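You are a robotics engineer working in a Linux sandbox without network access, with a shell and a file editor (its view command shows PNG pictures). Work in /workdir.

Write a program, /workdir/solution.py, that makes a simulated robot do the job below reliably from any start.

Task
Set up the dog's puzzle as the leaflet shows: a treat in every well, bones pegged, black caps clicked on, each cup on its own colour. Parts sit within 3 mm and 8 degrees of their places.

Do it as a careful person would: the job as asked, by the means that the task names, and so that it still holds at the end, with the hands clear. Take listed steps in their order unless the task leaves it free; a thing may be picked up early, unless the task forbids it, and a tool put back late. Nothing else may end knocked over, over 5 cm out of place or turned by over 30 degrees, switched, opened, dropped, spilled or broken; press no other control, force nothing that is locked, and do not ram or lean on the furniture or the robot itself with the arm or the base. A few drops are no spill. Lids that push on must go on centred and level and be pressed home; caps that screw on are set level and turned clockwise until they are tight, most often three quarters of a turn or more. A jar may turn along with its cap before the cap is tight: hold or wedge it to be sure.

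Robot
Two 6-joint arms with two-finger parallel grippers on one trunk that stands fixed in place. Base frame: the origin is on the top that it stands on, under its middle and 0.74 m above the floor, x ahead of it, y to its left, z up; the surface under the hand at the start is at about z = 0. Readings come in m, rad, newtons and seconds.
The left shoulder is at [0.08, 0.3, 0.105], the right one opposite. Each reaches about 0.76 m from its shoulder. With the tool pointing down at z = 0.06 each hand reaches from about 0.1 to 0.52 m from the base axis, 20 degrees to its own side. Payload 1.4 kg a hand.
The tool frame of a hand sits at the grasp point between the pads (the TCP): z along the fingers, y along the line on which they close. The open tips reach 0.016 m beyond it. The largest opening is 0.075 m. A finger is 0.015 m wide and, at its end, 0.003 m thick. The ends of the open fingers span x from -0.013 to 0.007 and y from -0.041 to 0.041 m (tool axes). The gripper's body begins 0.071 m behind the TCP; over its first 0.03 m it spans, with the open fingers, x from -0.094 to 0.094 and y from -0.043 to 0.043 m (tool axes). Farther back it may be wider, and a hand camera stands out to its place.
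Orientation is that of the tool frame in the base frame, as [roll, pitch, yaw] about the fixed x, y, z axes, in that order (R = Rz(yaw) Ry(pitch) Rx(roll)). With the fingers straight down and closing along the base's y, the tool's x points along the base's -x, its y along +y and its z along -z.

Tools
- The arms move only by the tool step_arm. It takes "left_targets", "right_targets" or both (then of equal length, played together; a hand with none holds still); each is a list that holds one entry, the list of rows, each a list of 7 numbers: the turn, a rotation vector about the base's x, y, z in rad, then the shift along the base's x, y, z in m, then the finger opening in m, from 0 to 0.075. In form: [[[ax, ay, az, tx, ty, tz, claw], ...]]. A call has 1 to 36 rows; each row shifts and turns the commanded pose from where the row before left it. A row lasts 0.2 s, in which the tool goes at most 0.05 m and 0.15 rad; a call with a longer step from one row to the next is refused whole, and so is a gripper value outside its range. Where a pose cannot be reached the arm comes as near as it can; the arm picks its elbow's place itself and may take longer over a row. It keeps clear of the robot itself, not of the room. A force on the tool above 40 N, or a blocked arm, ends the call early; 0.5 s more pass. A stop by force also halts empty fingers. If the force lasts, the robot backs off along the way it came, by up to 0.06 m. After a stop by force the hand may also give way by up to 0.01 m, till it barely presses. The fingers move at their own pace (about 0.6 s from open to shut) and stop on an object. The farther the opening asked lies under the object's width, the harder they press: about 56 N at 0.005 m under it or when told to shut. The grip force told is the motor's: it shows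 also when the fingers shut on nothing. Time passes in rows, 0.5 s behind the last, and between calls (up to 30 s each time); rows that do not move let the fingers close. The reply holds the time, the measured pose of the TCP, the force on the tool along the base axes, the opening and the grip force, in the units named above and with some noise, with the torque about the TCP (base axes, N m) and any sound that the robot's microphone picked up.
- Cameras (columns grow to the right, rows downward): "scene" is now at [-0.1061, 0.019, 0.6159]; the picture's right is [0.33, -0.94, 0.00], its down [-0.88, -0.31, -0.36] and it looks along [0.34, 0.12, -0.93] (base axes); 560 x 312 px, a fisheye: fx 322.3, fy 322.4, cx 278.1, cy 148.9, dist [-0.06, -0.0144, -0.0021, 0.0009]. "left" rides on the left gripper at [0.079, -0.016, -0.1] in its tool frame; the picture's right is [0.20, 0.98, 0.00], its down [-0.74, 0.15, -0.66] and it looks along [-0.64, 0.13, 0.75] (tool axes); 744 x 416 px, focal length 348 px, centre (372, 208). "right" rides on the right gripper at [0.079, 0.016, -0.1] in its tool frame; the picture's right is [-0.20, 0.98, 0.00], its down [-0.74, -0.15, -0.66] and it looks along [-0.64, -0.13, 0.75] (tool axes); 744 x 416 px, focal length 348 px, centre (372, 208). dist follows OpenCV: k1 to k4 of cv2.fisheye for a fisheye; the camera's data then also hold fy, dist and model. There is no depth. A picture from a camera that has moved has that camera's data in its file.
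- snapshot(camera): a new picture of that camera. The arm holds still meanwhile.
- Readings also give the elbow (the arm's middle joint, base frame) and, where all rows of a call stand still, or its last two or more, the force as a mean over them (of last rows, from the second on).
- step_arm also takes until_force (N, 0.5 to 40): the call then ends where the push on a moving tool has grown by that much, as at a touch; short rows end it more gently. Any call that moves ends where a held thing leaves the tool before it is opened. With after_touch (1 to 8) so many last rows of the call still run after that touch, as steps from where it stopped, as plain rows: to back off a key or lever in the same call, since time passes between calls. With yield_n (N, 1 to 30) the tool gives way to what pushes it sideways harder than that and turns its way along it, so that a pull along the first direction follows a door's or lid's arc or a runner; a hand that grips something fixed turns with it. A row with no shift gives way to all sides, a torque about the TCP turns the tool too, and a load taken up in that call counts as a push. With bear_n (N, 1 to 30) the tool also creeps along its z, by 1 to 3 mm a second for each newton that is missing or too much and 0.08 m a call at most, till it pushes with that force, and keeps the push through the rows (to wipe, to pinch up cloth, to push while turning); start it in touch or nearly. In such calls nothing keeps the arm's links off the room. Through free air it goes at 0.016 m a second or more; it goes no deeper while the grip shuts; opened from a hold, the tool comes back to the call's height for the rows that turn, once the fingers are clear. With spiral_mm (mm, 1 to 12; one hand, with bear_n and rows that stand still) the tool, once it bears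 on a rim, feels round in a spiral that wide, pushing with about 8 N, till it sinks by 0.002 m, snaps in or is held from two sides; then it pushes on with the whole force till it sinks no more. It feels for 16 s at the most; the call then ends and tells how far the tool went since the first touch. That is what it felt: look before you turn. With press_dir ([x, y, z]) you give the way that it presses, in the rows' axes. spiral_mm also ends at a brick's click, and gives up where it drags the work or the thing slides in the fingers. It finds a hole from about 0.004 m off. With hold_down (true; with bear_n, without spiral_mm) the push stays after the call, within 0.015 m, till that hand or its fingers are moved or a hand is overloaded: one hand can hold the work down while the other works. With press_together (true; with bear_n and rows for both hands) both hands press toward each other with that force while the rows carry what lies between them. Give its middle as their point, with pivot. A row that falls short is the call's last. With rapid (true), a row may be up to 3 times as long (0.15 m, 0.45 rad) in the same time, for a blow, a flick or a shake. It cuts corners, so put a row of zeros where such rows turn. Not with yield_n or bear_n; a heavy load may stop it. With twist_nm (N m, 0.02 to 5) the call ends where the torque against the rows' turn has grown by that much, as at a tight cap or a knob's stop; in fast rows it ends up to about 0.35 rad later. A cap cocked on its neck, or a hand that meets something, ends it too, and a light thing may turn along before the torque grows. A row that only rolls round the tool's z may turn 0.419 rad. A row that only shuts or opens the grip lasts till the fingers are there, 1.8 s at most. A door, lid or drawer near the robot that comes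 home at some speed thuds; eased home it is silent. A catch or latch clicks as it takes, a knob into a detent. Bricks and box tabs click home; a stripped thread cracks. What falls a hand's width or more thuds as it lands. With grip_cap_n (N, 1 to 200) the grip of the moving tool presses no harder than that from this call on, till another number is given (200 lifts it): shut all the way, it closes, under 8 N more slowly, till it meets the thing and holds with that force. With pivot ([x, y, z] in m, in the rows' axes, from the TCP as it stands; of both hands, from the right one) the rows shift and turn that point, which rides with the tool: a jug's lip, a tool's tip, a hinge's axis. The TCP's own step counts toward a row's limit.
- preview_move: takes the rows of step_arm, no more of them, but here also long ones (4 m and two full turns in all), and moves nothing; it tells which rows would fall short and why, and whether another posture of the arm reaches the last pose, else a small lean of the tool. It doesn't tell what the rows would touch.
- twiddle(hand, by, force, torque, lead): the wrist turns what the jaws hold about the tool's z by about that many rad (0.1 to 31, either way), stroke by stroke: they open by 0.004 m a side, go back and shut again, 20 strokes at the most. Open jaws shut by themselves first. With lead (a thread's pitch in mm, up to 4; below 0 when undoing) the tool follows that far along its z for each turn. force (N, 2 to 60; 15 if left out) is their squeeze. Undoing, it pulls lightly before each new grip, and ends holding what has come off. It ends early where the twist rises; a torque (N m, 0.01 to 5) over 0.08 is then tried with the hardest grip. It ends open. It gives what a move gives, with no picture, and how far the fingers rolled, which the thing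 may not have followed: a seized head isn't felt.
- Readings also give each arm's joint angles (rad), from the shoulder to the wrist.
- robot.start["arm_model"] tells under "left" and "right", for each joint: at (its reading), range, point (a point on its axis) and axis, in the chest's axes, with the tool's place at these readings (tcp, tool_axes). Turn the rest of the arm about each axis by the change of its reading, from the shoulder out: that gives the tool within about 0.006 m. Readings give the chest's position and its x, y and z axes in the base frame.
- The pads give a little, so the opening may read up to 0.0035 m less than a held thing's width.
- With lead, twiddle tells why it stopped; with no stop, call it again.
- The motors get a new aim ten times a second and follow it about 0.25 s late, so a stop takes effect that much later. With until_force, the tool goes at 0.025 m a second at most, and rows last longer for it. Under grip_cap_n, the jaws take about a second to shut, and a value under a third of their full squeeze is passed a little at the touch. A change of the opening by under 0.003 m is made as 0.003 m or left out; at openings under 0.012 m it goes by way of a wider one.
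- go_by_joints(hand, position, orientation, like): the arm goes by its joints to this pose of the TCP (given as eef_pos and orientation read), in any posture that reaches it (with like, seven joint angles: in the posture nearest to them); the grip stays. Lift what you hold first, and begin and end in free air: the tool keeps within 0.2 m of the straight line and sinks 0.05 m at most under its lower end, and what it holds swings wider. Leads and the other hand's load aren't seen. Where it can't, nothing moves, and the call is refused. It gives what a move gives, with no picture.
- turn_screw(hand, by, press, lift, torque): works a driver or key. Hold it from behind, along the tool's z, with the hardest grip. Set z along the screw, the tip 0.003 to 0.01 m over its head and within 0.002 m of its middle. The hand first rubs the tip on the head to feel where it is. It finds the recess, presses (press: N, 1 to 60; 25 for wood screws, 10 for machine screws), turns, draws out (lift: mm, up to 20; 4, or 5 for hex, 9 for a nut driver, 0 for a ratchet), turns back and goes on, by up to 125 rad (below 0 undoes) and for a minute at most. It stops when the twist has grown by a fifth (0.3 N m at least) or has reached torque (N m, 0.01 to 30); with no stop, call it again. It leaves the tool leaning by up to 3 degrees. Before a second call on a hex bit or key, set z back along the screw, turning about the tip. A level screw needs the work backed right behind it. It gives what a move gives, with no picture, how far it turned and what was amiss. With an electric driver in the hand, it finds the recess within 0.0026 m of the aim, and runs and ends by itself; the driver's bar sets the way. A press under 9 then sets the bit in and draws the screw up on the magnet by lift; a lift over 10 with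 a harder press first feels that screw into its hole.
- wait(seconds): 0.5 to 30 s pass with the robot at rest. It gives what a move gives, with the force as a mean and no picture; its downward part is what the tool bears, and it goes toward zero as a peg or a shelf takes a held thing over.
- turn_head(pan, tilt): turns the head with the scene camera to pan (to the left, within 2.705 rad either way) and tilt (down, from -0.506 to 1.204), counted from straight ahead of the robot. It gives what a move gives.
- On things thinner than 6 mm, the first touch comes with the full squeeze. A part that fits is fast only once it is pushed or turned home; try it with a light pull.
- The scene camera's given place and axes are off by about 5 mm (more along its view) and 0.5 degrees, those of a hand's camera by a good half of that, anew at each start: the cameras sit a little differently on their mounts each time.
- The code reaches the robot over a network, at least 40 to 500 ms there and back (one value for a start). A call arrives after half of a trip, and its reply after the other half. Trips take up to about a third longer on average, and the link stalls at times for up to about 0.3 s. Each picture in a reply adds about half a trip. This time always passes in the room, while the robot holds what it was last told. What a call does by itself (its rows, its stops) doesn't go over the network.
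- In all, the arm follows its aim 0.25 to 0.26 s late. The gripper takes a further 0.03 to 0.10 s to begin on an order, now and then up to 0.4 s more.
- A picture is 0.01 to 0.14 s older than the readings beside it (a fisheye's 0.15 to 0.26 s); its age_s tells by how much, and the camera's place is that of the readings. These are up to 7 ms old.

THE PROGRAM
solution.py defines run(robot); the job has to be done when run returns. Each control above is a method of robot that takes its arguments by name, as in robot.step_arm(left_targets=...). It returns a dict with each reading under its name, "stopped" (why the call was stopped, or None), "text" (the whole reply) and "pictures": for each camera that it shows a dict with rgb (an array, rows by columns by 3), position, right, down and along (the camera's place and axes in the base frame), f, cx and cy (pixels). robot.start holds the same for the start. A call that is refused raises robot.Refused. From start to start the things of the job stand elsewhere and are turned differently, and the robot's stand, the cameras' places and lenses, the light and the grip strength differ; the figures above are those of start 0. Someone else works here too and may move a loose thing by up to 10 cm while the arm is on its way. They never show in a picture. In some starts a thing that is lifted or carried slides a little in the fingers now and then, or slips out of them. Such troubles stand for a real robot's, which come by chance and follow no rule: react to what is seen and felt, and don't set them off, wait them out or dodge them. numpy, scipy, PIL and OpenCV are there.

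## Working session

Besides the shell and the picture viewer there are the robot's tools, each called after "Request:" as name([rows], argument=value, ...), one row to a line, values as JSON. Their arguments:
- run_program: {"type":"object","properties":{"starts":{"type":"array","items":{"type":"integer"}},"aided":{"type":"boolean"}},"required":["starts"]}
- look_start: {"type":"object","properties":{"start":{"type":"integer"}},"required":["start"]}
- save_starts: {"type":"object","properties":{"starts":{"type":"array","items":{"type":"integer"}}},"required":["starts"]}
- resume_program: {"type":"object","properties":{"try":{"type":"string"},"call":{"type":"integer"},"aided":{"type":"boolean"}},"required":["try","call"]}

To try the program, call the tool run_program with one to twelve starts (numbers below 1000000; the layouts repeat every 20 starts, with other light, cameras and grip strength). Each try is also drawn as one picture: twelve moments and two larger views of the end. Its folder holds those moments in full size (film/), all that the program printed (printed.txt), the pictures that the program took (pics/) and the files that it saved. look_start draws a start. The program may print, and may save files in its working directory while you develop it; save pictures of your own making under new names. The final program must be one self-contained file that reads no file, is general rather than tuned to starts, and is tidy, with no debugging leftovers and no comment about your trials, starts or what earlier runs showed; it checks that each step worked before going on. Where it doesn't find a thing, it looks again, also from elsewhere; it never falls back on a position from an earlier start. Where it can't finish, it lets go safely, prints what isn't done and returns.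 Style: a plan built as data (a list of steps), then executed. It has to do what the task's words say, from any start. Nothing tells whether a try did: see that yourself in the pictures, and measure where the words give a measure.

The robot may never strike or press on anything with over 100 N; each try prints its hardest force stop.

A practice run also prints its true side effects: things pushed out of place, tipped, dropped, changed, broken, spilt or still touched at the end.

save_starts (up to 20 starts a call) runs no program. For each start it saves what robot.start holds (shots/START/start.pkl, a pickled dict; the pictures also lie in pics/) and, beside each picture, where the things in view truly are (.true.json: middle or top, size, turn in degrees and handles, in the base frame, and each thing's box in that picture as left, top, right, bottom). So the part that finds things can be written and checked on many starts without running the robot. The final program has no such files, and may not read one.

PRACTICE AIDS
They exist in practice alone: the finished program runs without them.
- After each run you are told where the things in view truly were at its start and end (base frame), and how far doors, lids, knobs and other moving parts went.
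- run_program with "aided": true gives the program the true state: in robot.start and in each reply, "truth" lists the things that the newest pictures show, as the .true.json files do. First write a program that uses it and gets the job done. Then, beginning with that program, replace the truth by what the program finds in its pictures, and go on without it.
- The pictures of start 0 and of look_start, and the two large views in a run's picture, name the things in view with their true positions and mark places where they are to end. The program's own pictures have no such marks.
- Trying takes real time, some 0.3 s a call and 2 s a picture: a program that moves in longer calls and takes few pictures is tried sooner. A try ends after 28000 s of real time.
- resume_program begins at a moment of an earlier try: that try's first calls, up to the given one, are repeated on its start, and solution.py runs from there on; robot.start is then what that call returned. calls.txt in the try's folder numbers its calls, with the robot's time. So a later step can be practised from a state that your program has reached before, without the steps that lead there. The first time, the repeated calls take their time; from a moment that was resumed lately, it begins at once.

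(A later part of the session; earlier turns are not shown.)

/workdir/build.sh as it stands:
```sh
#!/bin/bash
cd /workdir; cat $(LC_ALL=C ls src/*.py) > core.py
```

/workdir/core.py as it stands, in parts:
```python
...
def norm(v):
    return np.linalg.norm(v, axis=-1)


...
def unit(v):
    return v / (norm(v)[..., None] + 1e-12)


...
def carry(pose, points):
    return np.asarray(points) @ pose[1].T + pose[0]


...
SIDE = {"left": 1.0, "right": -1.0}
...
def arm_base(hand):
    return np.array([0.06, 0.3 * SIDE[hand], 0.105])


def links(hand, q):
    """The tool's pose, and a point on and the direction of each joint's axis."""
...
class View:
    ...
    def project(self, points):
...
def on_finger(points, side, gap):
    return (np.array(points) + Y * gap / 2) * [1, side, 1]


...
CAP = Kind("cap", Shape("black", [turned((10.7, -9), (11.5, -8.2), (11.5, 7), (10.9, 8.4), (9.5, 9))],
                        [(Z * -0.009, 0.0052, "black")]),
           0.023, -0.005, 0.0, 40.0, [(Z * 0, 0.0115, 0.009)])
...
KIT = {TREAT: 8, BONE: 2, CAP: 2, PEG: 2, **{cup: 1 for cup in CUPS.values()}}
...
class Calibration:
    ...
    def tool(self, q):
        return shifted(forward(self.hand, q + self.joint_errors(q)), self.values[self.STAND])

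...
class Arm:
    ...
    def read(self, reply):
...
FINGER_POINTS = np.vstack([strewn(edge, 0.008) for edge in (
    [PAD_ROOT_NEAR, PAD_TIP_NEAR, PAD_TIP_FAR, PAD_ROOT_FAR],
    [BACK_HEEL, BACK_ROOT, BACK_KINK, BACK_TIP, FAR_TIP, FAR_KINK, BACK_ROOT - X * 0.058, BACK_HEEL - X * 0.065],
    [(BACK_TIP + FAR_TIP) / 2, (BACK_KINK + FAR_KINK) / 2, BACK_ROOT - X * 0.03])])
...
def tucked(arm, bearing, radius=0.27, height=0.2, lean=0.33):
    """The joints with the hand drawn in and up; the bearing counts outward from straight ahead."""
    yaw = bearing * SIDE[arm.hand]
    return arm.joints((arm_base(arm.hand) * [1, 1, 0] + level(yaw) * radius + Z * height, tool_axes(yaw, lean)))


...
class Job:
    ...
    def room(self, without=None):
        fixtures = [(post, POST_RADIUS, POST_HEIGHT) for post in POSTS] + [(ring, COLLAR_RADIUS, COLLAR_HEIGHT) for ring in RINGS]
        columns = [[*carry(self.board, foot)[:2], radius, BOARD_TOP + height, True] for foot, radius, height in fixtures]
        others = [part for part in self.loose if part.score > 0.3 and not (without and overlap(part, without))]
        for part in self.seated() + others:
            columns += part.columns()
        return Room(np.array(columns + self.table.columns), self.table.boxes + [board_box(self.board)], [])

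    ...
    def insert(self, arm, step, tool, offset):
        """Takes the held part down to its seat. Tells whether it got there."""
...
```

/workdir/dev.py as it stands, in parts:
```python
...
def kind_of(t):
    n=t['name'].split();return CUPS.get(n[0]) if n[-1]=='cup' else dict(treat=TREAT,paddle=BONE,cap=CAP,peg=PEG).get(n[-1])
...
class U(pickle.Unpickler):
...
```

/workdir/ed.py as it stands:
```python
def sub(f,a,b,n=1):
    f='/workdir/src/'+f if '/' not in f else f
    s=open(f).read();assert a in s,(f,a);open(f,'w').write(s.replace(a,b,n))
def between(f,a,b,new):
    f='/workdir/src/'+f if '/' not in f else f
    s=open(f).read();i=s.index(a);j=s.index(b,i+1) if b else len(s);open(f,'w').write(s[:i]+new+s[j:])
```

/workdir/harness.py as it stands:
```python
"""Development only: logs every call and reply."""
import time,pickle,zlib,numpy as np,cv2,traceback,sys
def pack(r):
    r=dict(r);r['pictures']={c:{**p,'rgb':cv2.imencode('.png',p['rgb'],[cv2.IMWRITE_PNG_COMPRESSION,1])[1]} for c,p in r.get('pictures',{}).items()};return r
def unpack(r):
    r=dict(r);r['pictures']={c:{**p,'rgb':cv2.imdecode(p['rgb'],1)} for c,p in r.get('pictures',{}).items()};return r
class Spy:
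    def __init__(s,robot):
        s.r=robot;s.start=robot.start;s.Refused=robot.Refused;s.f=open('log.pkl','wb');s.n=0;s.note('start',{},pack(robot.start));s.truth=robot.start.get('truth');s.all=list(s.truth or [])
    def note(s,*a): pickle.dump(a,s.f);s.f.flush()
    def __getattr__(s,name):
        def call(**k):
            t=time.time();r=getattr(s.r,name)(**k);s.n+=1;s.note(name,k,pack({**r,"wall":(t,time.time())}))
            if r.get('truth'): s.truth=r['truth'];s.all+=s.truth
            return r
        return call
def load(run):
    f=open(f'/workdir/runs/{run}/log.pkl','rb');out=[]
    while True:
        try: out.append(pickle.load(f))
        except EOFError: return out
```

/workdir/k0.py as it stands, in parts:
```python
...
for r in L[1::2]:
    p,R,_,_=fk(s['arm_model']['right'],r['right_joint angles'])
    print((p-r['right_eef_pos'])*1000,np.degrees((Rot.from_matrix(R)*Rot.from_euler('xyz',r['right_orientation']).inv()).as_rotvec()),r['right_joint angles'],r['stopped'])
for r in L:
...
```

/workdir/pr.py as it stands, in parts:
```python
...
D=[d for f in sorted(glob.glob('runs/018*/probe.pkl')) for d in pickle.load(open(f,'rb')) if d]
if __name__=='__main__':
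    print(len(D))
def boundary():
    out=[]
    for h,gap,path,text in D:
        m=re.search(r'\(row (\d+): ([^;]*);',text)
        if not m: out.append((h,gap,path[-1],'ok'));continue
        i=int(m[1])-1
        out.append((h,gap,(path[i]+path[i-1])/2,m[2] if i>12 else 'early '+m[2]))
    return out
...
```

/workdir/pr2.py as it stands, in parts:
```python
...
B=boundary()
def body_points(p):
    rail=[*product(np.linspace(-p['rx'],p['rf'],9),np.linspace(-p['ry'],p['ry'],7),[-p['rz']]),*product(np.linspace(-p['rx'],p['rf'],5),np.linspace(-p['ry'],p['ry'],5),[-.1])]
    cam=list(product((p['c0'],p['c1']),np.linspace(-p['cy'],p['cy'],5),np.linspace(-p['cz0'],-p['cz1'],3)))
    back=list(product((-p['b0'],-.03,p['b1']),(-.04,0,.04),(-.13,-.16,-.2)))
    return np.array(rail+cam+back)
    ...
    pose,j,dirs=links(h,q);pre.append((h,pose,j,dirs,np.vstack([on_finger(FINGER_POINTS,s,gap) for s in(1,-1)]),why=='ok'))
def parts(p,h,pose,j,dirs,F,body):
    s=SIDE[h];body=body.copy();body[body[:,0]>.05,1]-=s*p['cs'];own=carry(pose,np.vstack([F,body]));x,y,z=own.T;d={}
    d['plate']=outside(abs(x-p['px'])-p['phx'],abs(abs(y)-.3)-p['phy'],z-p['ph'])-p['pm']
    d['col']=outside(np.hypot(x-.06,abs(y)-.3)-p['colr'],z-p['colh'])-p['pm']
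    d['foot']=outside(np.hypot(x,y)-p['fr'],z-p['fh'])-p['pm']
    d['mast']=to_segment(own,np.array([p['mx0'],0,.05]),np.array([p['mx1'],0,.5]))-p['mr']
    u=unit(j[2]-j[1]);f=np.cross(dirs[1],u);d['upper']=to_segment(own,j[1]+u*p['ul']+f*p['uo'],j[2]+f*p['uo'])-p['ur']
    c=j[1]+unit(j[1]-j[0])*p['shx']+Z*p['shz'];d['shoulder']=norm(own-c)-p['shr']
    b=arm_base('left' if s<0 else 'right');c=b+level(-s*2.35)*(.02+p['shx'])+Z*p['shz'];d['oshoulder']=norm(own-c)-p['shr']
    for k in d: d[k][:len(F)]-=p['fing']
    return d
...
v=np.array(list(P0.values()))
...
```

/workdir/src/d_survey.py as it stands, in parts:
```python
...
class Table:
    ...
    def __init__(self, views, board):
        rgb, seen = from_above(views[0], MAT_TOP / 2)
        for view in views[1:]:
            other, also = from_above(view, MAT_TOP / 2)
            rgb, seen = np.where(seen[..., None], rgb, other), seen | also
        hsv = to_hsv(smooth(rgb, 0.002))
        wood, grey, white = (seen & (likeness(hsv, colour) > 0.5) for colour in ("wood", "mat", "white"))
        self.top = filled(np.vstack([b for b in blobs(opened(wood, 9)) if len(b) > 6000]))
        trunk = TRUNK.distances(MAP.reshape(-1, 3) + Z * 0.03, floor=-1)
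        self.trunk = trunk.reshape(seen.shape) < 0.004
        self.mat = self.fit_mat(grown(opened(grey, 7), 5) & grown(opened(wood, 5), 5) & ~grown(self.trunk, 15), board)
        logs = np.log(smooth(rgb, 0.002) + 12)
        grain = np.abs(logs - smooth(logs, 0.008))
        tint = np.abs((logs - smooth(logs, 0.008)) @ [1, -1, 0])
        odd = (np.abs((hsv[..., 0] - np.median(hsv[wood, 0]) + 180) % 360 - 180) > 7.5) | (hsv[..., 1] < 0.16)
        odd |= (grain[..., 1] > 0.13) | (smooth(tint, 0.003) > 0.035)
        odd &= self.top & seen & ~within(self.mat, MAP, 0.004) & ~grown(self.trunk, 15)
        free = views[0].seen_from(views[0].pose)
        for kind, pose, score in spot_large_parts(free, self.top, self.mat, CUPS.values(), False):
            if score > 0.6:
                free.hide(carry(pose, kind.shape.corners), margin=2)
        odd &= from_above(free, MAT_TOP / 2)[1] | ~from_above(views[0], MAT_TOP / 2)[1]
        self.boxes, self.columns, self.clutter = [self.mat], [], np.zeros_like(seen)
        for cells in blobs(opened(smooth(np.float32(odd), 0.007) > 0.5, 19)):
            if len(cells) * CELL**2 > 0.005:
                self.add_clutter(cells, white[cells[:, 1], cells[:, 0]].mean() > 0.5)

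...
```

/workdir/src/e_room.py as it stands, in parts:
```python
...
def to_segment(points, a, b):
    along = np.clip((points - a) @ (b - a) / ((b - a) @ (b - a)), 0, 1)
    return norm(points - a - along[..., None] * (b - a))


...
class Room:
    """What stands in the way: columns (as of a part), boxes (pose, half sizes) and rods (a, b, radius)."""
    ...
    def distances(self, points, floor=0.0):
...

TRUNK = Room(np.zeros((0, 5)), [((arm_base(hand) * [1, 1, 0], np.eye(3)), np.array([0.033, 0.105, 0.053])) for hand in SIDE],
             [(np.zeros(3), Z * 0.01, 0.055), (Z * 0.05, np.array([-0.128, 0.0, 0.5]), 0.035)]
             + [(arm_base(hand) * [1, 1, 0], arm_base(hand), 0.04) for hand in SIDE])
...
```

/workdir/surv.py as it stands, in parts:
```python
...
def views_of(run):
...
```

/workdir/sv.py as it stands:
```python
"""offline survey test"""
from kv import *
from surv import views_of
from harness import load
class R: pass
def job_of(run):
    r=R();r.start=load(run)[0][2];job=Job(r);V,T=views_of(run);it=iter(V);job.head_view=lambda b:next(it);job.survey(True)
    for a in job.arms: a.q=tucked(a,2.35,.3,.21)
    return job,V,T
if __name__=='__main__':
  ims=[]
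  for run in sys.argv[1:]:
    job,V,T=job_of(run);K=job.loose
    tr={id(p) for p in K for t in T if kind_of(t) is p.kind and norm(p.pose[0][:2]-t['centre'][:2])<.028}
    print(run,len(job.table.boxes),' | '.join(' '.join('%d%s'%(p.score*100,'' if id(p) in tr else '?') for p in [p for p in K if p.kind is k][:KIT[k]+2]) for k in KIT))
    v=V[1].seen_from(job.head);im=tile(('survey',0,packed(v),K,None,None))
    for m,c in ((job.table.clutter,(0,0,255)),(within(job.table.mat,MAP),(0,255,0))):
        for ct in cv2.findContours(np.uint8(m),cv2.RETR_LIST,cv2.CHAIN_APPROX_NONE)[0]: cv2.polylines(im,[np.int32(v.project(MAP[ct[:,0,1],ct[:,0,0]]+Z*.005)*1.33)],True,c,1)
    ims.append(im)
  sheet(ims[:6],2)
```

```bash
cd /workdir; cat > selfm.py <<'E'
from dev import *
P={k:v/1000 for k,v in {'rx': 91.1, 'rf': -1.2, 'ry': 61.4, 'rz': 59.5, 'c0': 74.0, 'c1': 90.6, 'cy': 11.5, 'cz0': 105.3, 'cz1': 133.4, 'b0': 88.0, 'b1': -35.3, 'cs': 18.1, 'px': 60.1, 'phx': 42.6, 'phy': 111.4, 'ph': 63.6, 'pm': -3.2, 'colr': 33.1, 'colh': 105.4, 'ur': 34.3, 'uo': 19.1, 'ul': 6.7, 'fr': 56.1, 'fh': 55.8, 'fm': -0.0, 'mr': 30.1, 'mx0': 15.8, 'mx1': -192.3, 'shr': 47.8, 'shx': -7.2, 'shz': 24.5, 'fing': -1.4}.items()}
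src=open('pr2.py').read();exec(src[src.index('def body_points'):src.index('P0=')]);exec(src[src.index('def parts'):src.index('def res')])
def show(h,q,gap):
    pose,j,d=links(h,q);F=np.vstack([on_finger(FINGER_POINTS,s,gap) for s in(1,-1)]);b=body_points(P);D=parts(P,h,pose,j,d,F,b);A=np.vstack([F,b])
    print(' '.join('%s %.0f'%(k,v.min()*1000) for k,v in D.items()));k=min(D,key=lambda k:D[k].min());print('   ',k,A[D[k].argmin()]*1000,carry(pose,A[D[k].argmin()])*1000)
if __name__=='__main__':
    from harness import load
    L=load('017_start17')
    for n in (85,133,146,185):
        r=L[n][2];q=np.delete(r['right_joint angles'],2);show('right',q,.034)
        print(np.array(L[n][1]['right_targets'][0])[:7,:6]*1000, np.array(L[n-1][2]['right_eef_pos'])*1000,np.array(r['right_eef_pos'])*1000)
E
python3 selfm.py
```

```text
plate 8 col 40 foot 84 mast 70 upper 138 shoulder 280 oshoulder 33
    plate [-34.5 -17.5 -20.8] [ 98.2 187.6  66.6]
[[-15.6  10.2   1.6  -1.7  -2.   -8.3]
 [ -7.1   7.2   1.1  -1.1   0.1 -10.6]
 [  0.8  -1.3  13.    0.5   0.7  -6.6]
 [ -0.4   0.8   0.1  -0.1   0.6  -6.6]
 [ -0.3   0.7   1.1  -0.1   0.6  -6.6]
 [  0.    0.    0.    0.    0.    0. ]
 [  0.    0.    0.    0.    0.    0. ]] [ 86.  155.8  55.1] [ 85.5 155.   40.9]
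plate 12 col 51 foot 51 mast 35 upper 189 shoulder 265 oshoulder 38
    plate [-32.7  26.8 -19. ] [ 63.5 182.3  66.4]
[[-17.4  -3.1  -1.7   0.6  -2.5  -9. ]
 [ -7.8  -4.5  -1.8   0.9  -0.  -10.5]
 [ -0.2  -1.   -7.    3.3   0.8  -6.3]
 [ -0.2  -1.   -0.4   0.3   1.   -6.3]
 [ -0.2  -1.   -1.2   0.6   0.9  -6.3]
 [  0.    0.    0.    0.    0.    0. ]
 [  0.    0.    0.    0.    0.    0. ]] [ 84.3 153.4  54.1] [ 86.8 156.6  35.8]
plate 11 col 52 foot 49 mast 42 upper 189 shoulder 264 oshoulder 42
    plate [-34.5 -17.5 -20.8] [105.2 182.7  62.8]
[[ -9.8   2.9   0.8  -0.4  -0.2  -5.8]
 [ -4.3  14.6   5.2  -2.4   1.1  -6. ]
 [  0.    0.    0.    0.    0.    0. ]
 [  0.    0.    0.    0.    0.    0. ]
 [  0.    0.    0.    0.    0.    0. ]
 [  0.    0.    0.    0.    0.    0. ]
 [ 10.3 -13.5  -4.6   2.4  -0.7  11. ]] [ 88.  157.5  32.2] [ 87.4 157.5  32. ]
plate 13 col 53 foot 51 mast 32 upper 188 shoulder 263 oshoulder 39
    plate [-32.7  26.8 -19. ] [ 59.6 181.2  66.6]
[[-13.4   2.   -3.2  -0.2  -1.6  -7.5]
 [ -8.1  -1.3  -7.    0.4   0.1 -11. ]
 [ -0.8  -0.9   3.6  -2.3   1.1  -6.7]
 [ -0.8  -0.9  -2.    0.3   1.   -6.7]
 [ -0.8  -0.9  -0.8  -0.3   1.   -6.7]
 [  0.    0.    0.    0.    0.    0. ]
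 [  0.    0.    0.    0.    0.    0. ]] [ 85.  153.3  56. ] [ 83.1 155.5  35.7]
```

```bash
cd /workdir; cat ins.py; python3 ins.py '01[67]*' peg | cut -c1-220; ls runs
```

```text
"""ins.py glob kind: insertion sequences"""
import glob,re,sys,numpy as np
from harness import load
from scipy.spatial.transform import Rotation as R
for f in sorted(glob.glob('/workdir/runs/%s/log.txt'%sys.argv[1])):
    run=f.split('/')[-2];L=load(run);cur=None;out='';hand=None
    def flush():
        if cur and sys.argv[2] in cur and out: print(run[4:],cur,out)
    for l in open(f):
        m=re.match(r'\[(\d+)\] +(.*)',l.rstrip())
        if not m: continue
        n,t=int(m[1]),m[2]
        if t.startswith('=='): flush();cur=t[3:].split(' cpu')[0];out='';first=True
        elif t.startswith('take'): hand=t.split()[1];out+=' '+hand[0]
        elif t.startswith('miss'): out+=' m'+t[5:];first=True
        elif t.startswith('short') and first:
            r=L[n][2];k=n
            while hand+'_orientation' not in L[k][2]: k-=1
            out+=' L%d'%np.degrees(np.arccos(-R.from_euler('xyz',L[k][2][hand+'_orientation']).as_matrix()[2,2]));first=False
        elif t.startswith('bear ') : out+=' |%s%s%s'%(t.split()[1][:-2],'s'*('spiral' in t),'*'*('snap' in str(L[n][2].get('heard'))))
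        elif t.startswith('then'):
            a=np.array(t[t.index('[')+1:-1].split(),float);out+=':%.1f/%.1f'%(np.hypot(*a[:2]),a[2])
        elif t.startswith('!!'): out+=' !!'+t[3:40]
    flush()
start0 peg 1  r m0.8 m3.0 m0.9 L6 |4:2.7/16.4 |8s:1.2/-2.0
start0 peg 2  r m2.4 m0.9 L8 |4:2.6/-3.6
start2 peg 1  r m1.3 m0.3 L11 |4:1.4/-4.8
start2 peg 2  r m2.6 m2.0 m1.3 L20 |4:1.2/-3.9
start3 peg 1  r m3.5 m1.7 m1.4 L11 |4:0.2/-3.1
start3 peg 2  r m2.8 m0.9 L13 |4:0.7/-2.2
start4 peg 1  r m4.9 m2.0 m2.6 L21 |4:0.1/10.1 |3:3.5/9.9 |7:3.6/-2.9
start4 peg 2  !!peg 2: the left arm stopped: out of r
start4 peg 2  r m1.4 m0.7 L33 |4:0.9/-1.6
start8 peg 1  r m0.7 m0.8 L9 |4:1.0/-1.3
start8 peg 2  r m0.4 m0.3 L9 |4:0.1/-2.5
002_start1
003_start0
004_start0
005_start0
005_start9
006_start13
006_start14
006_start15
006_start6
007_start14
008_start1
008_start5
009_start0
010_start1
010_start7
011_start0
012_start0
013_start0
014_start0
015_start0
016_start0
016_start2
016_start3
016_start4
017_start1
017_start10
017_start14
017_start17
017_start3
017_start4
017_start5
017_start8
018_start0
018_start11
018_start12
018_start13
018_start15
018_start16
018_start18
018_start19
018_start2
018_start6
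018_start7
018_start9
```

```bash
cd /workdir; cat > lay.py <<'E'
from sv import *
import glob
RUNS=sorted([r.split('/')[-1] for r in glob.glob('runs/01[78]_*')],key=lambda r:int(r.split('start')[1]))
if __name__=='__main__':
  out={}
  for run in RUNS:
    job,V,T=job_of(run);n=int(run.split('start')[1]);job.robot=None
    for a in job.arms: a.robot=None;a.reply=None
    P(open(f'/workdir/v/lay{n}.pkl','wb')).dump((job,T))
    print(n,'board',job.board[0][:2]*1000,' '.join('%s:%d'%(t['name'],t['tilt']) for t in T if kind_of(t) and t['tilt']>5),sum(kind_of(t) is not None for t in T))
  print(T[:4])
E
time python3 lay.py
```

```text
Traceback (most recent call last):
  File "/workdir/lay.py", line 7, in <module>
    job,V,T=job_of(run);n=int(run.split('start')[1]);job.robot=None
            ~~~~~~^^^^^
  File "/workdir/sv.py", line 7, in job_of
    r=R();r.start=load(run)[0][2];job=Job(r);V,T=views_of(run);it=iter(V);job.head_view=lambda b:next(it);job.survey(True)
                                                                                                          ~~~~~~~~~~^^^^^^
  File "/workdir/core.py", line 1597, in survey
    self.robot.turn_head(pan=0.0, tilt=1.05)
    ^^^^^^^^^^^^^^^^^^^^
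AttributeError: 'R' object has no attribute 'turn_head'

real	0m0.887s
user	0m0.892s
sys	0m0.132s
```

View /workdir/start0/pics/000_scene.png

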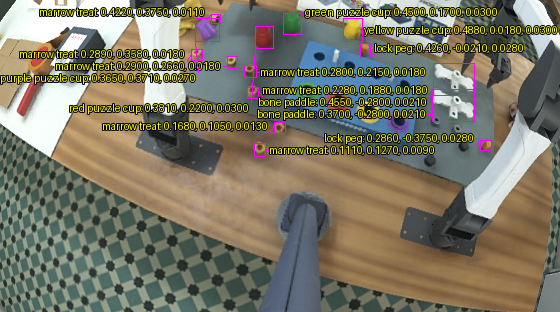

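```bash
cd /workdir; sed -i 's/^class R: pass/class R:\n    def turn_head(s,**k): pass/' sv.py; time python3 lay.py
```

```text
Traceback (most recent call last):
  File "/workdir/lay.py", line 9, in <module>
    P(open(f'/workdir/v/lay{n}.pkl','wb')).dump((job,T))
    ~~~~~~~~~~~~~~~~~~~~~~~~~~~~~~~~~~~~~~~~~~~^^^^^^^^^
AttributeError: Can't get local object 'job_of.<locals>.<lambda>'

real	0m2.856s
user	0m3.110s
sys	0m0.123s
```

```bash
cd /workdir; sed -i 's/job.robot=None$/job.robot=None;del job.head_view/' lay.py; time python3 lay.py
```

```text
0 board [302.68 -22.51] marrow treat:31 marrow treat:90 marrow treat:90 purple puzzle cup:21 16
1 board [308.39 -26.96] marrow treat:23 marrow treat:90 16
2 board [313.7  -31.74]  16
3 board [305.22 -30.02]  16
4 board [301.35  36.14] purple puzzle cup:14 17
5 board [303.81 -26.09] marrow treat:30 marrow treat:30 marrow treat:90 purple puzzle cup:20 17
6 board [308.09 280.2 ] marrow treat:90 marrow treat:90 marrow treat:90 18
7 board [309.95 -28.31] marrow treat:32 purple puzzle cup:13 16
8 board [313.75 -31.21]  16
9 board [300.91 -24.75] marrow treat:90 16
10 board [ 304.4 -230.7] marrow treat:31 marrow treat:90 17
11 board [ 313.85 -231.11] marrow treat:90 purple puzzle cup:17 16
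12 board [299.64 -32.06]  16
13 board [ 253.15 -280.33] marrow treat:90 marrow treat:90 17
14 board [259.45  15.49] marrow treat:90 marrow treat:90 18
15 board [ 256.8  -285.14] marrow treat:90 marrow treat:90 black post cap:180 18
16 board [305.33 -30.95]  16
17 board [256.4   13.39] red puzzle cup:13 18
18 board [308.6   79.25] marrow treat:90 marrow treat:90 17
19 board [316.2  -74.16] marrow treat:90 red puzzle cup:17 purple puzzle cup:18 16
[{'name': 'marrow treat', 'centre': [0.094, 0.041, 0.009], 'size': [0.022, 0.022, 0.018], 'yaw': -1.0, 'tilt': 0, 'foot_top_z': [0.0, 0.018]}, {'name': 'marrow treat', 'centre': [0.24, 0.295, 0.018], 'size': [0.022, 0.022, 0.018], 'yaw': 67.0, 'tilt': 0, 'foot_top_z': [0.009, 0.027]}, {'name': 'marrow treat', 'centre': [0.25, 0.137, 0.018], 'size': [0.022, 0.022, 0.018], 'yaw': -43.0, 'tilt': 0, 'foot_top_z': [0.009, 0.027]}, {'name': 'marrow treat', 'centre': [0.276, 0.2, 0.018], 'size': [0.022, 0.022, 0.018], 'yaw': -64.0, 'tilt': 0, 'foot_top_z': [0.009, 0.027]}]
real	0m41.819s
user	0m44.857s
sys	0m0.360s
```

```bash
cd /workdir; cat > lay2.py <<'E'
from dev import *
def lay(n):
    job,T=U(open(f'/workdir/v/lay{n}.pkl','rb')).load()
    for a in job.arms: a.q=tucked(a,2.35,.3,.21)
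    return job,T
if __name__=='__main__':
  for n in range(20):
    job,T=lay(n)
    print(n,{k.name[:4]:c for k in KIT for c in [sum(kind_of(t) is k for t in T)] if c!=KIT[k]},[(np.int32(np.array(t['centre'])*1000).tolist(),t['tilt']) for t in T if kind_of(t) is CAP],'|',[(np.int32(p.pose[0][:2]*1000).tolist(),int(p.score*100)) for p in job.loose if p.kind is CAP][:3])
E
python3 lay2.py; ls shots | head -30; python3 -c "
import json
for t in json.load(open('/workdir/shots/15/'+[f for f in __import__('os').listdir('/workdir/shots/15') if 'scene' in f and 'true' in f][0])): print(t)" | head -30
```

```text
0 {'cap': 0} [] | [([261, -300], 85), ([395, 363], 76), ([198, -218], 72)]
1 {'cap': 0} [] | [([140, -287], 91), ([180, -202], 80), ([283, 128], 41)]
2 {'cap': 0} [] | [([30, -138], 82), ([253, -302], 80), ([297, -226], 42)]
3 {'cap': 0} [] | [([121, -177], 82), ([166, -244], 74), ([283, 126], 40)]
4 {'cap': 1} [([149, -187, 9], 0)] | [([221, -303], 88), ([152, -167], 43), ([287, -158], 40)]
5 {'cap': 1} [([129, -173, 9], 0)] | [([121, -167], 85), ([160, -256], 77), ([489, 208], 36)]
6 {} [([118, 104, 9], 0), ([87, 46, 9], 0)] | [([115, 103], 88), ([85, 46], 86), ([291, 76], 43)]
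7 {'cap': 0} [] | [([229, -246], 78), ([206, -204], 69), ([297, -220], 39)]
8 {'cap': 0} [] | [([249, -238], 90), ([245, -329], 88), ([295, 294], 42)]
9 {'cap': 0} [] | [([206, -186], 76), ([194, -278], 70), ([295, 132], 40)]
10 {'cap': 1} [([93, -461, 9], 0)] | [([243, -409], 92), ([87, -454], 90), ([291, -479], 63)]
11 {'cap': 0} [] | [([89, -482], 89), ([194, -435], 85), ([303, -477], 47)]
12 {'cap': 0} [] | [([253, -327], 85), ([95, -166], 83), ([283, -226], 40)]
13 {'cap': 1} [([39, -454, 9], 0)] | [([52, -517], 92), ([34, -445], 90), ([671, -614], 59)]
14 {} [([56, -156, 9], 0), ([191, -339, 18], 0)] | [([60, -160], 82), ([188, -337], 72), ([247, -236], 34)]
15 {} [([73, -465, 9], 0), ([87, -545, 9], 180)] | [([83, -541], 92), ([70, -462], 88), ([245, -473], 62)]
16 {'cap': 0} [] | [([223, -266], 87), ([115, -165], 86), ([291, -278], 41)]
17 {} [([134, -163, 18], 0), ([199, -323, 18], 0)] | [([190, -323], 88), ([128, -168], 78), ([243, -180], 41)]
18 {'cap': 1} [([68, -79, 9], 0)] | [([64, -71], 79), ([180, -140], 77), ([293, -178], 42)]
19 {'cap': 0} [] | [([265, -399], 89), ([188, -224], 78), ([429, -202], 41)]
0
1
10
11
12
13
14
15
16
17
18
19
2
3
4
5
6
7
8
9Traceback (most recent call last):
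  File "<string>", line 3, in <module>
    for t in json.load(open('/workdir/shots/15/'+[f for f in __import__('os').listdir('/workdir/shots/15') if 'scene' in f and 'true' in f][0])): print(t)
                                                 ~~~~~~~~~~~~~~~~~~~~~~~~~~~~~~~~~~~~~~~~~~~~~~~~~~~~~~~~~~~~~~~~~~~~~~~~~~~~~~~~~~~~~~~~~~^^^
IndexError: list index out of range
```

```bash
cd /workdir; ls -R shots/15 | head; cat runs/018_start15/printed.txt | head -60 | cut -c1-260; ls runs/018_start15
```

```text
shots/15:
pics
start.pkl

shots/15/pics:
000_left.json
000_left.png
000_left.true.json
000_right.json
000_right.png
calls 54 cpu 6 MB 181
calls.txt
film
film.png
keep.pkl
log.pkl
log.txt
pics
printed.txt
probe.pkl
solution.py
```

```bash
cd /workdir; ls runs/018_start15/film runs/018_start15/pics| head -30; cat > cr.py <<'E'
from dev import *
from surv import views_of
import sys
V,T=views_of(sys.argv[1]);v=V[1];c=v.project(np.array([float(x) for x in sys.argv[2:5]])/1000);s=8
M=np.array([[s,0,400-s*c[0]],[0,s,300-s*c[1]]]);cv2.imwrite('v/a.png',cv2.warpAffine(np.uint8(v.rgb[...,::-1]),M,(800,600),flags=cv2.INTER_CUBIC))
E
python3 cr.py 018_start15 80 -500 9
```

```text
runs/018_start15/film:
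00_0s.png
01_6s.png
02_12s.png
03_12s.png
04_21s.png
05_29s.png
06_30s.png
07_36s.png
08_41s.png
09_47s.png
10_52s.png
11_56s.png

runs/018_start15/pics:
000_left.json
000_left.png
000_right.json
000_right.png
000_scene.json
000_scene.png
007_scene.json
007_scene.png
013_scene.json
013_scene.png
```

View /workdir/runs/018_start15/film.png

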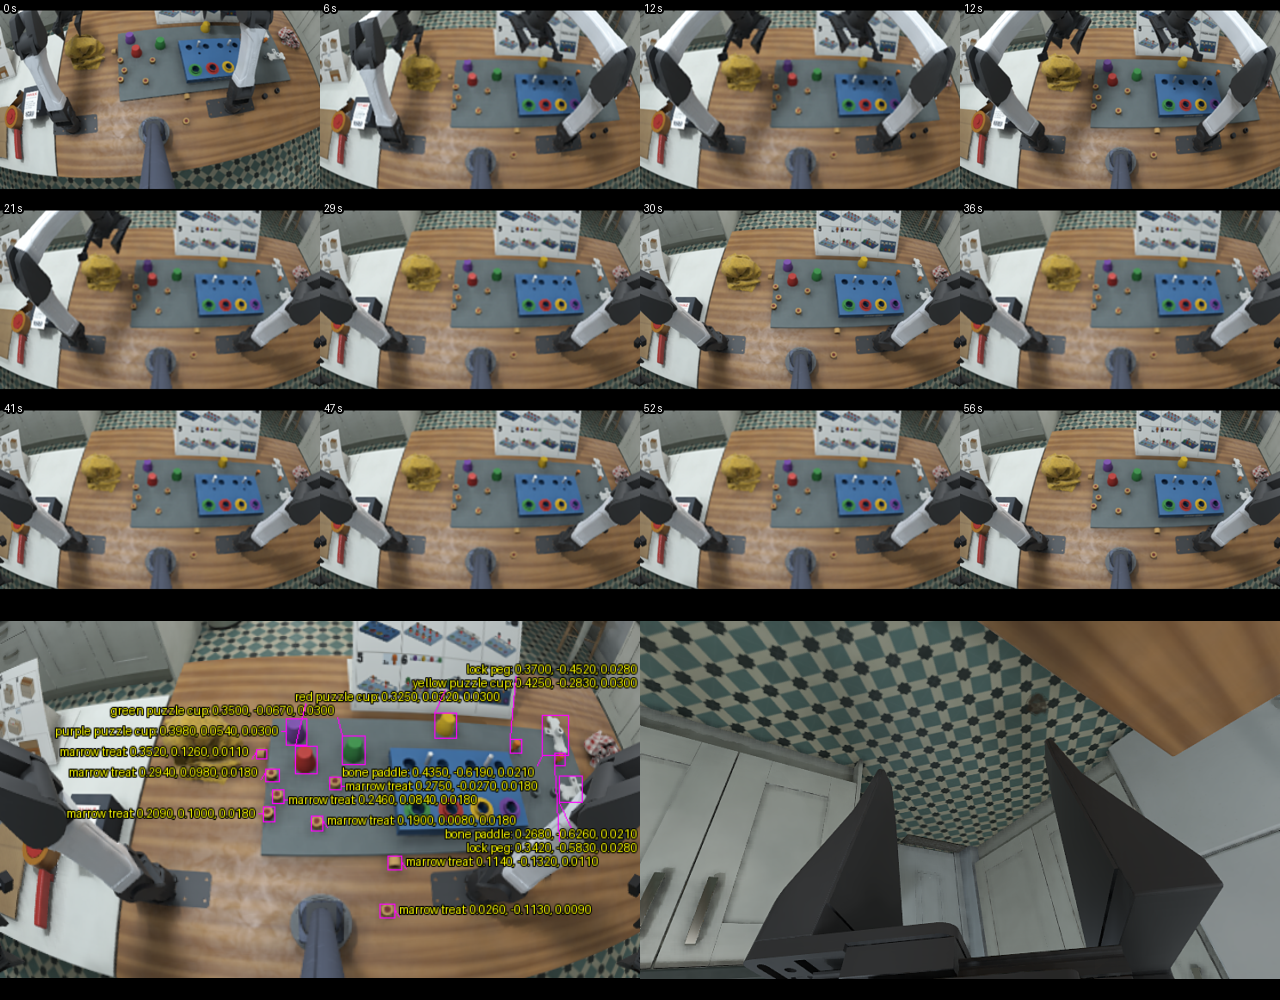

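View /workdir/v/a.png

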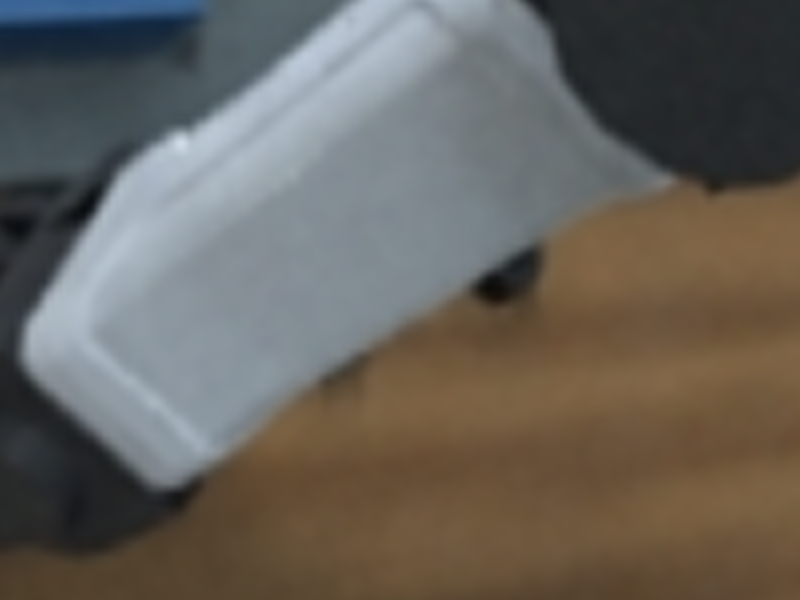

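```bash
cd /workdir; grep -l "cap" shots/*/pics/*.true.json | head -30; python3 - <<'E'
import json,glob
for n in range(20):
    s=set()
    for f in glob.glob(f'/workdir/shots/{n}/pics/*.true.json'):
        d=json.load(open(f)); d=d if isinstance(d,list) else d.get('things',d)
        for t in d:
            if 'cap' in t['name']: s.add((tuple(t['centre']),t['tilt']))
    print(n,s)
E
```

```text
shots/10/pics/000_left.true.json
shots/10/pics/000_right.true.json
shots/10/pics/000_scene.true.json
shots/14/pics/000_left.true.json
shots/14/pics/000_right.true.json
shots/14/pics/000_scene.true.json
shots/17/pics/000_left.true.json
shots/17/pics/000_right.true.json
shots/17/pics/000_scene.true.json
shots/18/pics/000_left.true.json
shots/18/pics/000_right.true.json
shots/18/pics/000_scene.true.json
shots/4/pics/000_left.true.json
shots/4/pics/000_right.true.json
shots/4/pics/000_scene.true.json
shots/6/pics/000_left.true.json
shots/6/pics/000_right.true.json
shots/6/pics/000_scene.true.json
0 set()
1 set()
2 set()
3 set()
4 {((0.149, -0.187, 0.009), 0)}
5 set()
6 {((0.118, 0.104, 0.009), 0), ((0.087, 0.046, 0.009), 0)}
7 set()
8 set()
9 set()
10 {((0.093, -0.461, 0.009), 0)}
11 set()
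12 set()
13 set()
14 {((0.191, -0.339, 0.018), 0), ((0.056, -0.156, 0.009), 0)}
15 set()
16 set()
17 {((0.134, -0.163, 0.018), 0), ((0.199, -0.323, 0.018), 0)}
18 {((0.068, -0.079, 0.009), 0)}
19 set()
```

```bash
cd /workdir; python3 ins.py '01[4567]*' cap | cut -c1-260; python3 ins.py '01[67]*' bone | cut -c1-200;  python3 ins.py '01[67]*' cup | cut -c1-200
```

```text
start0 cap 1  !!cap 1: the cap is not where it was se
start0 cap 1  r m2.7 m0.6 L20 |4 |25* !!cap 1: the right arm stopped: stopped
start0 cap 1  r m2.4 m0.7 L19 |4:0.7/-0.9 |20*:0.3/-3.6 |1:0.7/-1.8
start0 cap 2  r m5.5 m3.6 m3.8 L10 |4:0.3/9.3 |8s*:0.8/-1.9 |1:0.9/-1.8
start2 cap 1  l m1.9 m1.3 m0.7 L25 |4:0.9/-0.2 |20*:0.9/-3.2 |1:0.9/-1.6
start2 cap 2  r m2.3 m1.0 L11 |4:0.9/-0.1 |20*:1.3/-3.1 |1:0.8/-1.4
start3 cap 1  l m2.2 m0.7 L36 |4:3.4/-0.2 |20*:4.7/-6.6 |1:4.3/-4.3
start3 cap 2  !!cap 2: the cap is not where it was se
start3 cap 2  !!cap 2: the left arm has no free way
start3 cap 2  l m1.9 m0.8 L51 |4:3.2/9.4 |8s:5.9/-3.1 |20:6.1/-2.9 |30:6.1/-3.0 |30:6.0/-2.8 |1:5.8/-0.1
start3 cap 1  l m2.3 m1.0 L29 |4:4.6/1.4 |20*:4.9/-4.6 |1:4.7/-3.6
start3 cap 2  !!cap 2: a pose is out of the right arm
start3 cap 2  l m3.0 m2.0 m0.6 L44 |4:1.7/7.0 |8s:4.1/0.2 |20:3.9/-2.4 |30:5.6/-9.4 !!cap 2: the left arm stopped: stopped 
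start3 cap 2  !!cap 2: a pose is out of the right arm
start3 cap 2  !!cap 2: a pose is out of the right arm
start3 cap 2  !!cap 2: a pose is out of the right arm
start3 cap 2  !!cap 2: a pose is out of the right arm
start3 cap 2  !!cap 2: a pose is out of the right arm
start3 cap 2  !!cap 2: a pose is out of the right arm
start3 cap 2  !!cap 2: a pose is out of the right arm !!Not done: cap 2, peg 1, peg 2, purple
start4 cap 1  r m2.0 m0.3 L22 |4:0.5/0.0 |20*:0.9/-3.6 |1:0.9/-2.8
start4 cap 2  r m0.2 m1.1 m1.1 L14 |4:0.8/-0.1 |20*:1.0/-3.2 |1:1.0/-2.3
start8 cap 1  r m2.8 m0.5 L11 |4:0.7/0.2 |20*:1.5/-2.9 |1:1.1/-2.3
start8 cap 2  r m1.9 m0.9 L10 |4:2.4/9.4 |8s:2.1/8.5 m6.6 m0.4 L11 |4:0.5/-0.5 |20*:1.2/-2.6 |1:1.2/-1.5
start0 bone 1  r m2.5 m1.9 m1.5 L19 |4:1.3/-0.1
start0 bone 2  !!bone 2: the bone is not where it was 
start0 bone 2  r m1.9 m0.8 L9 |4:0.2/1.1
start2 bone 1  r m3.3 m1.2 m1.1 L22 |4:1.1/0.3
start2 bone 2  r m1.9 m0.1 L21 |4:0.1/0.0
start3 bone 1  r m1.5 m2.0 m1.6 L21 |4:0.9/-0.2
start3 bone 2  r m4.1 m1.0 m0.9 L12 |4:0.8/0.7
start3 bone 1  r m2.0 m0.9 L20 |4:0.9/1.4
start3 bone 2  r m0.8 m0.4 L12 |4:0.6/0.3
start4 bone 1  r m3.5 m1.4 m0.9 L19 |4:0.9/1.1
start4 bone 2  r m3.0 m0.7 L12 |4:0.5/0.9
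start8 bone 1  r m4.5 m0.7 L21 |4:1.1/0.9
start8 bone 2  r m2.5 m1.4 m0.3 L10 |4:0.6/0.1
start0 purple cup  l m3.2 L19 |3:0.7/2.6 |6:0.9/2.3
start0 yellow cup  r m0.9 L27 |3:0.7/2.9 |6:0.7/2.7
start0 red cup  l m3.3 L6 |3:1.1/3.3 |6:1.2/2.9
start0 green cup  l m3.0 L5 |3:1.9/2.0 |6:2.0/1.9
start2 purple cup  l m5.1 L20 |3:2.0/1.3
start2 yellow cup  r m4.0 L20 |3:1.8/0.4
start2 red cup  l m6.1 L12 |3:0.9/3.4 |6:1.6/1.7
start2 green cup  l m1.9 L1 |3:0.4/2.5 |6:0.4/2.5
start3 purple cup  l m2.1 L18 |3:8.1/7.0 |8s:8.8/2.0 |6:9.0/2.2 !!purple cup: the purple cup is not on 
start3 purple cup  !!purple cup: the purple cup is not whe
start3 purple cup  !!purple cup: the purple cup is not whe
start3 purple cup  !!purple cup: the right arm has no free
start3 purple cup  !!purple cup: the right arm has no free
start3 purple cup  !!purple cup: the right arm has no free
start3 purple cup  !!purple cup: the right arm has no free !!Not done: purple cup, yellow cup, red !!The arms are not parked: the right ar
start4 purple cup  l m2.2 m0.3 L33 |3:4.3/4.8 m4.0 m7.9 m0.7 L41 |3:7.2/8.0 m1.3 m0.7 L41 |3:3.7/6.2 m4.7 !!purple cup: the board is not where it
start4 purple cup  l m1.1 m1.2 m0.8 L23 |3:0.5/2.4
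start4 yellow cup  l m4.8 m1.1 m1.2 L1 |3:2.3/3.5
start4 red cup  l m11.4 m3.8 m11.6 L16 |3:5.7/4.4 |6:5.5/4.4 m5.9 m4.1 m1.1 L9 |3:0.2/5.4 m1.9 m0.4 L7 |3:1.5/4.8 m0.8 m9.7 m12.9 L18 |3:10.0/6.9 !!red cup: the red cup doesn't go in
start4 red cup  l m11.5 m11.7 m8.0 L27 |3:7.5/13.3 m11.9 m1.6 m2.3 L22 |3:2.4/2.2
start4 green cup  l m2.4 m1.0 L10 |3:2.1/0.2
start8 purple cup  l m2.0 m1.5 m1.0 L21 |3:2.9/6.8 m2.9 m2.8 m1.2 L27 |3:0.6/2.1
start8 yellow cup  l m3.7 m1.0 m0.7 L10 |3:2.0/4.5 m0.4 m1.1 m0.4 L6 |3:0.9/5.7 m3.2 m0.3 L5 |3:3.0/3.7 |6:3.2/3.3
start8 red cup  l m5.1 m0.5 L3 |3:0.1/1.4
start8 green cup  l m1.9 m0.7 L13 |3:0.9/0.7
```

```bash
cd /workdir; cp -r src /tmp/src_ctx_start; python3 - <<'E'
from ed import *
between('e_room.py','TRUNK = Room(',None,'''TRUNK = Room(np.array([[0, 0, 0.048, 0.048, True]] + [[*arm_base(hand)[:2], 0.03, 0.1, True] for hand in SIDE]),
             [((arm_base(hand) * [1, 1, 0], np.eye(3)), np.array([0.033, 0.102, 0.054])) for hand in SIDE],
             [(np.array([0.016, 0.0, 0.05]), np.array([-0.192, 0.0, 0.5]), 0.024)]
             + [(arm_base(hand) + Z * 0.02, arm_base(hand) + Z * 0.03, 0.04) for hand in SIDE])
SHELL_POINTS = {hand: np.array([*product(np.linspace(-0.091, 0, 7), np.linspace(-0.061, 0.061, 5), (-0.06, -0.1)),
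                                *product((0.074, 0.091), np.array([-0.03, -0.018, -0.007]) * side, (-0.105, -0.133)),
                                *product((-0.088, -0.035), (-0.04, 0.04), (-0.13, -0.16, -0.2))]) for hand, side in SIDE.items()}


def room_to_spare(room, arm, q, points):
    """The distances from points of the tool to the room and the trunk."""
    points = carry(arm.calibration.tool(q), points)
    return np.minimum(room.distances(points), TRUNK.distances(points, floor=-1))


def room_to_itself(hand, q, gap):
    """How far the hand is from where the robot, which goes by its readings, keeps it clear of itself."""
    pose, (base, shoulder, elbow, *_), axes = links(hand, q)
    points = carry(pose, np.vstack([on_finger(FINGER_POINTS, 1, gap), on_finger(FINGER_POINTS, -1, gap), SHELL_POINTS[hand]]))
    inner = 0.019 * np.cross(axes[1], unit(elbow - shoulder))
    return min(TRUNK.distances(points, floor=-1).min() - 0.006,
               to_segment(points, shoulder + inner, elbow + inner).min() - 0.034,
               norm(points - (0.35 * base + 0.65 * shoulder + Z * 0.0245)).min() - 0.048)
''')
sub('d_survey.py','trunk.reshape(seen.shape) < 0.004','trunk.reshape(seen.shape) < 0.007')
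E
./build.sh; python3 - <<'E'
import sys;sys.path.insert(0,'/workdir')
from pr import *
B=boundary();r=np.array([room_to_itself(h,q,g) for h,g,q,w in B])*1000;ok=np.array([b[3]=='ok' for b in B])
print(np.percentile(r[~ok],[0,5,25,50,75,95,99,100]),np.percentile(r[ok],[0,50,100]) if ok.any() else 0, np.sort(r[~ok])[-8:])
E
```

```text
[-16.7  -7.8  -3.6  -1.    1.8   5.2   7.5  23.2] [-11.9   6.1  39.9] [ 6.3  7.1  7.3  7.7  8.   8.2  9.5 23.2]
```

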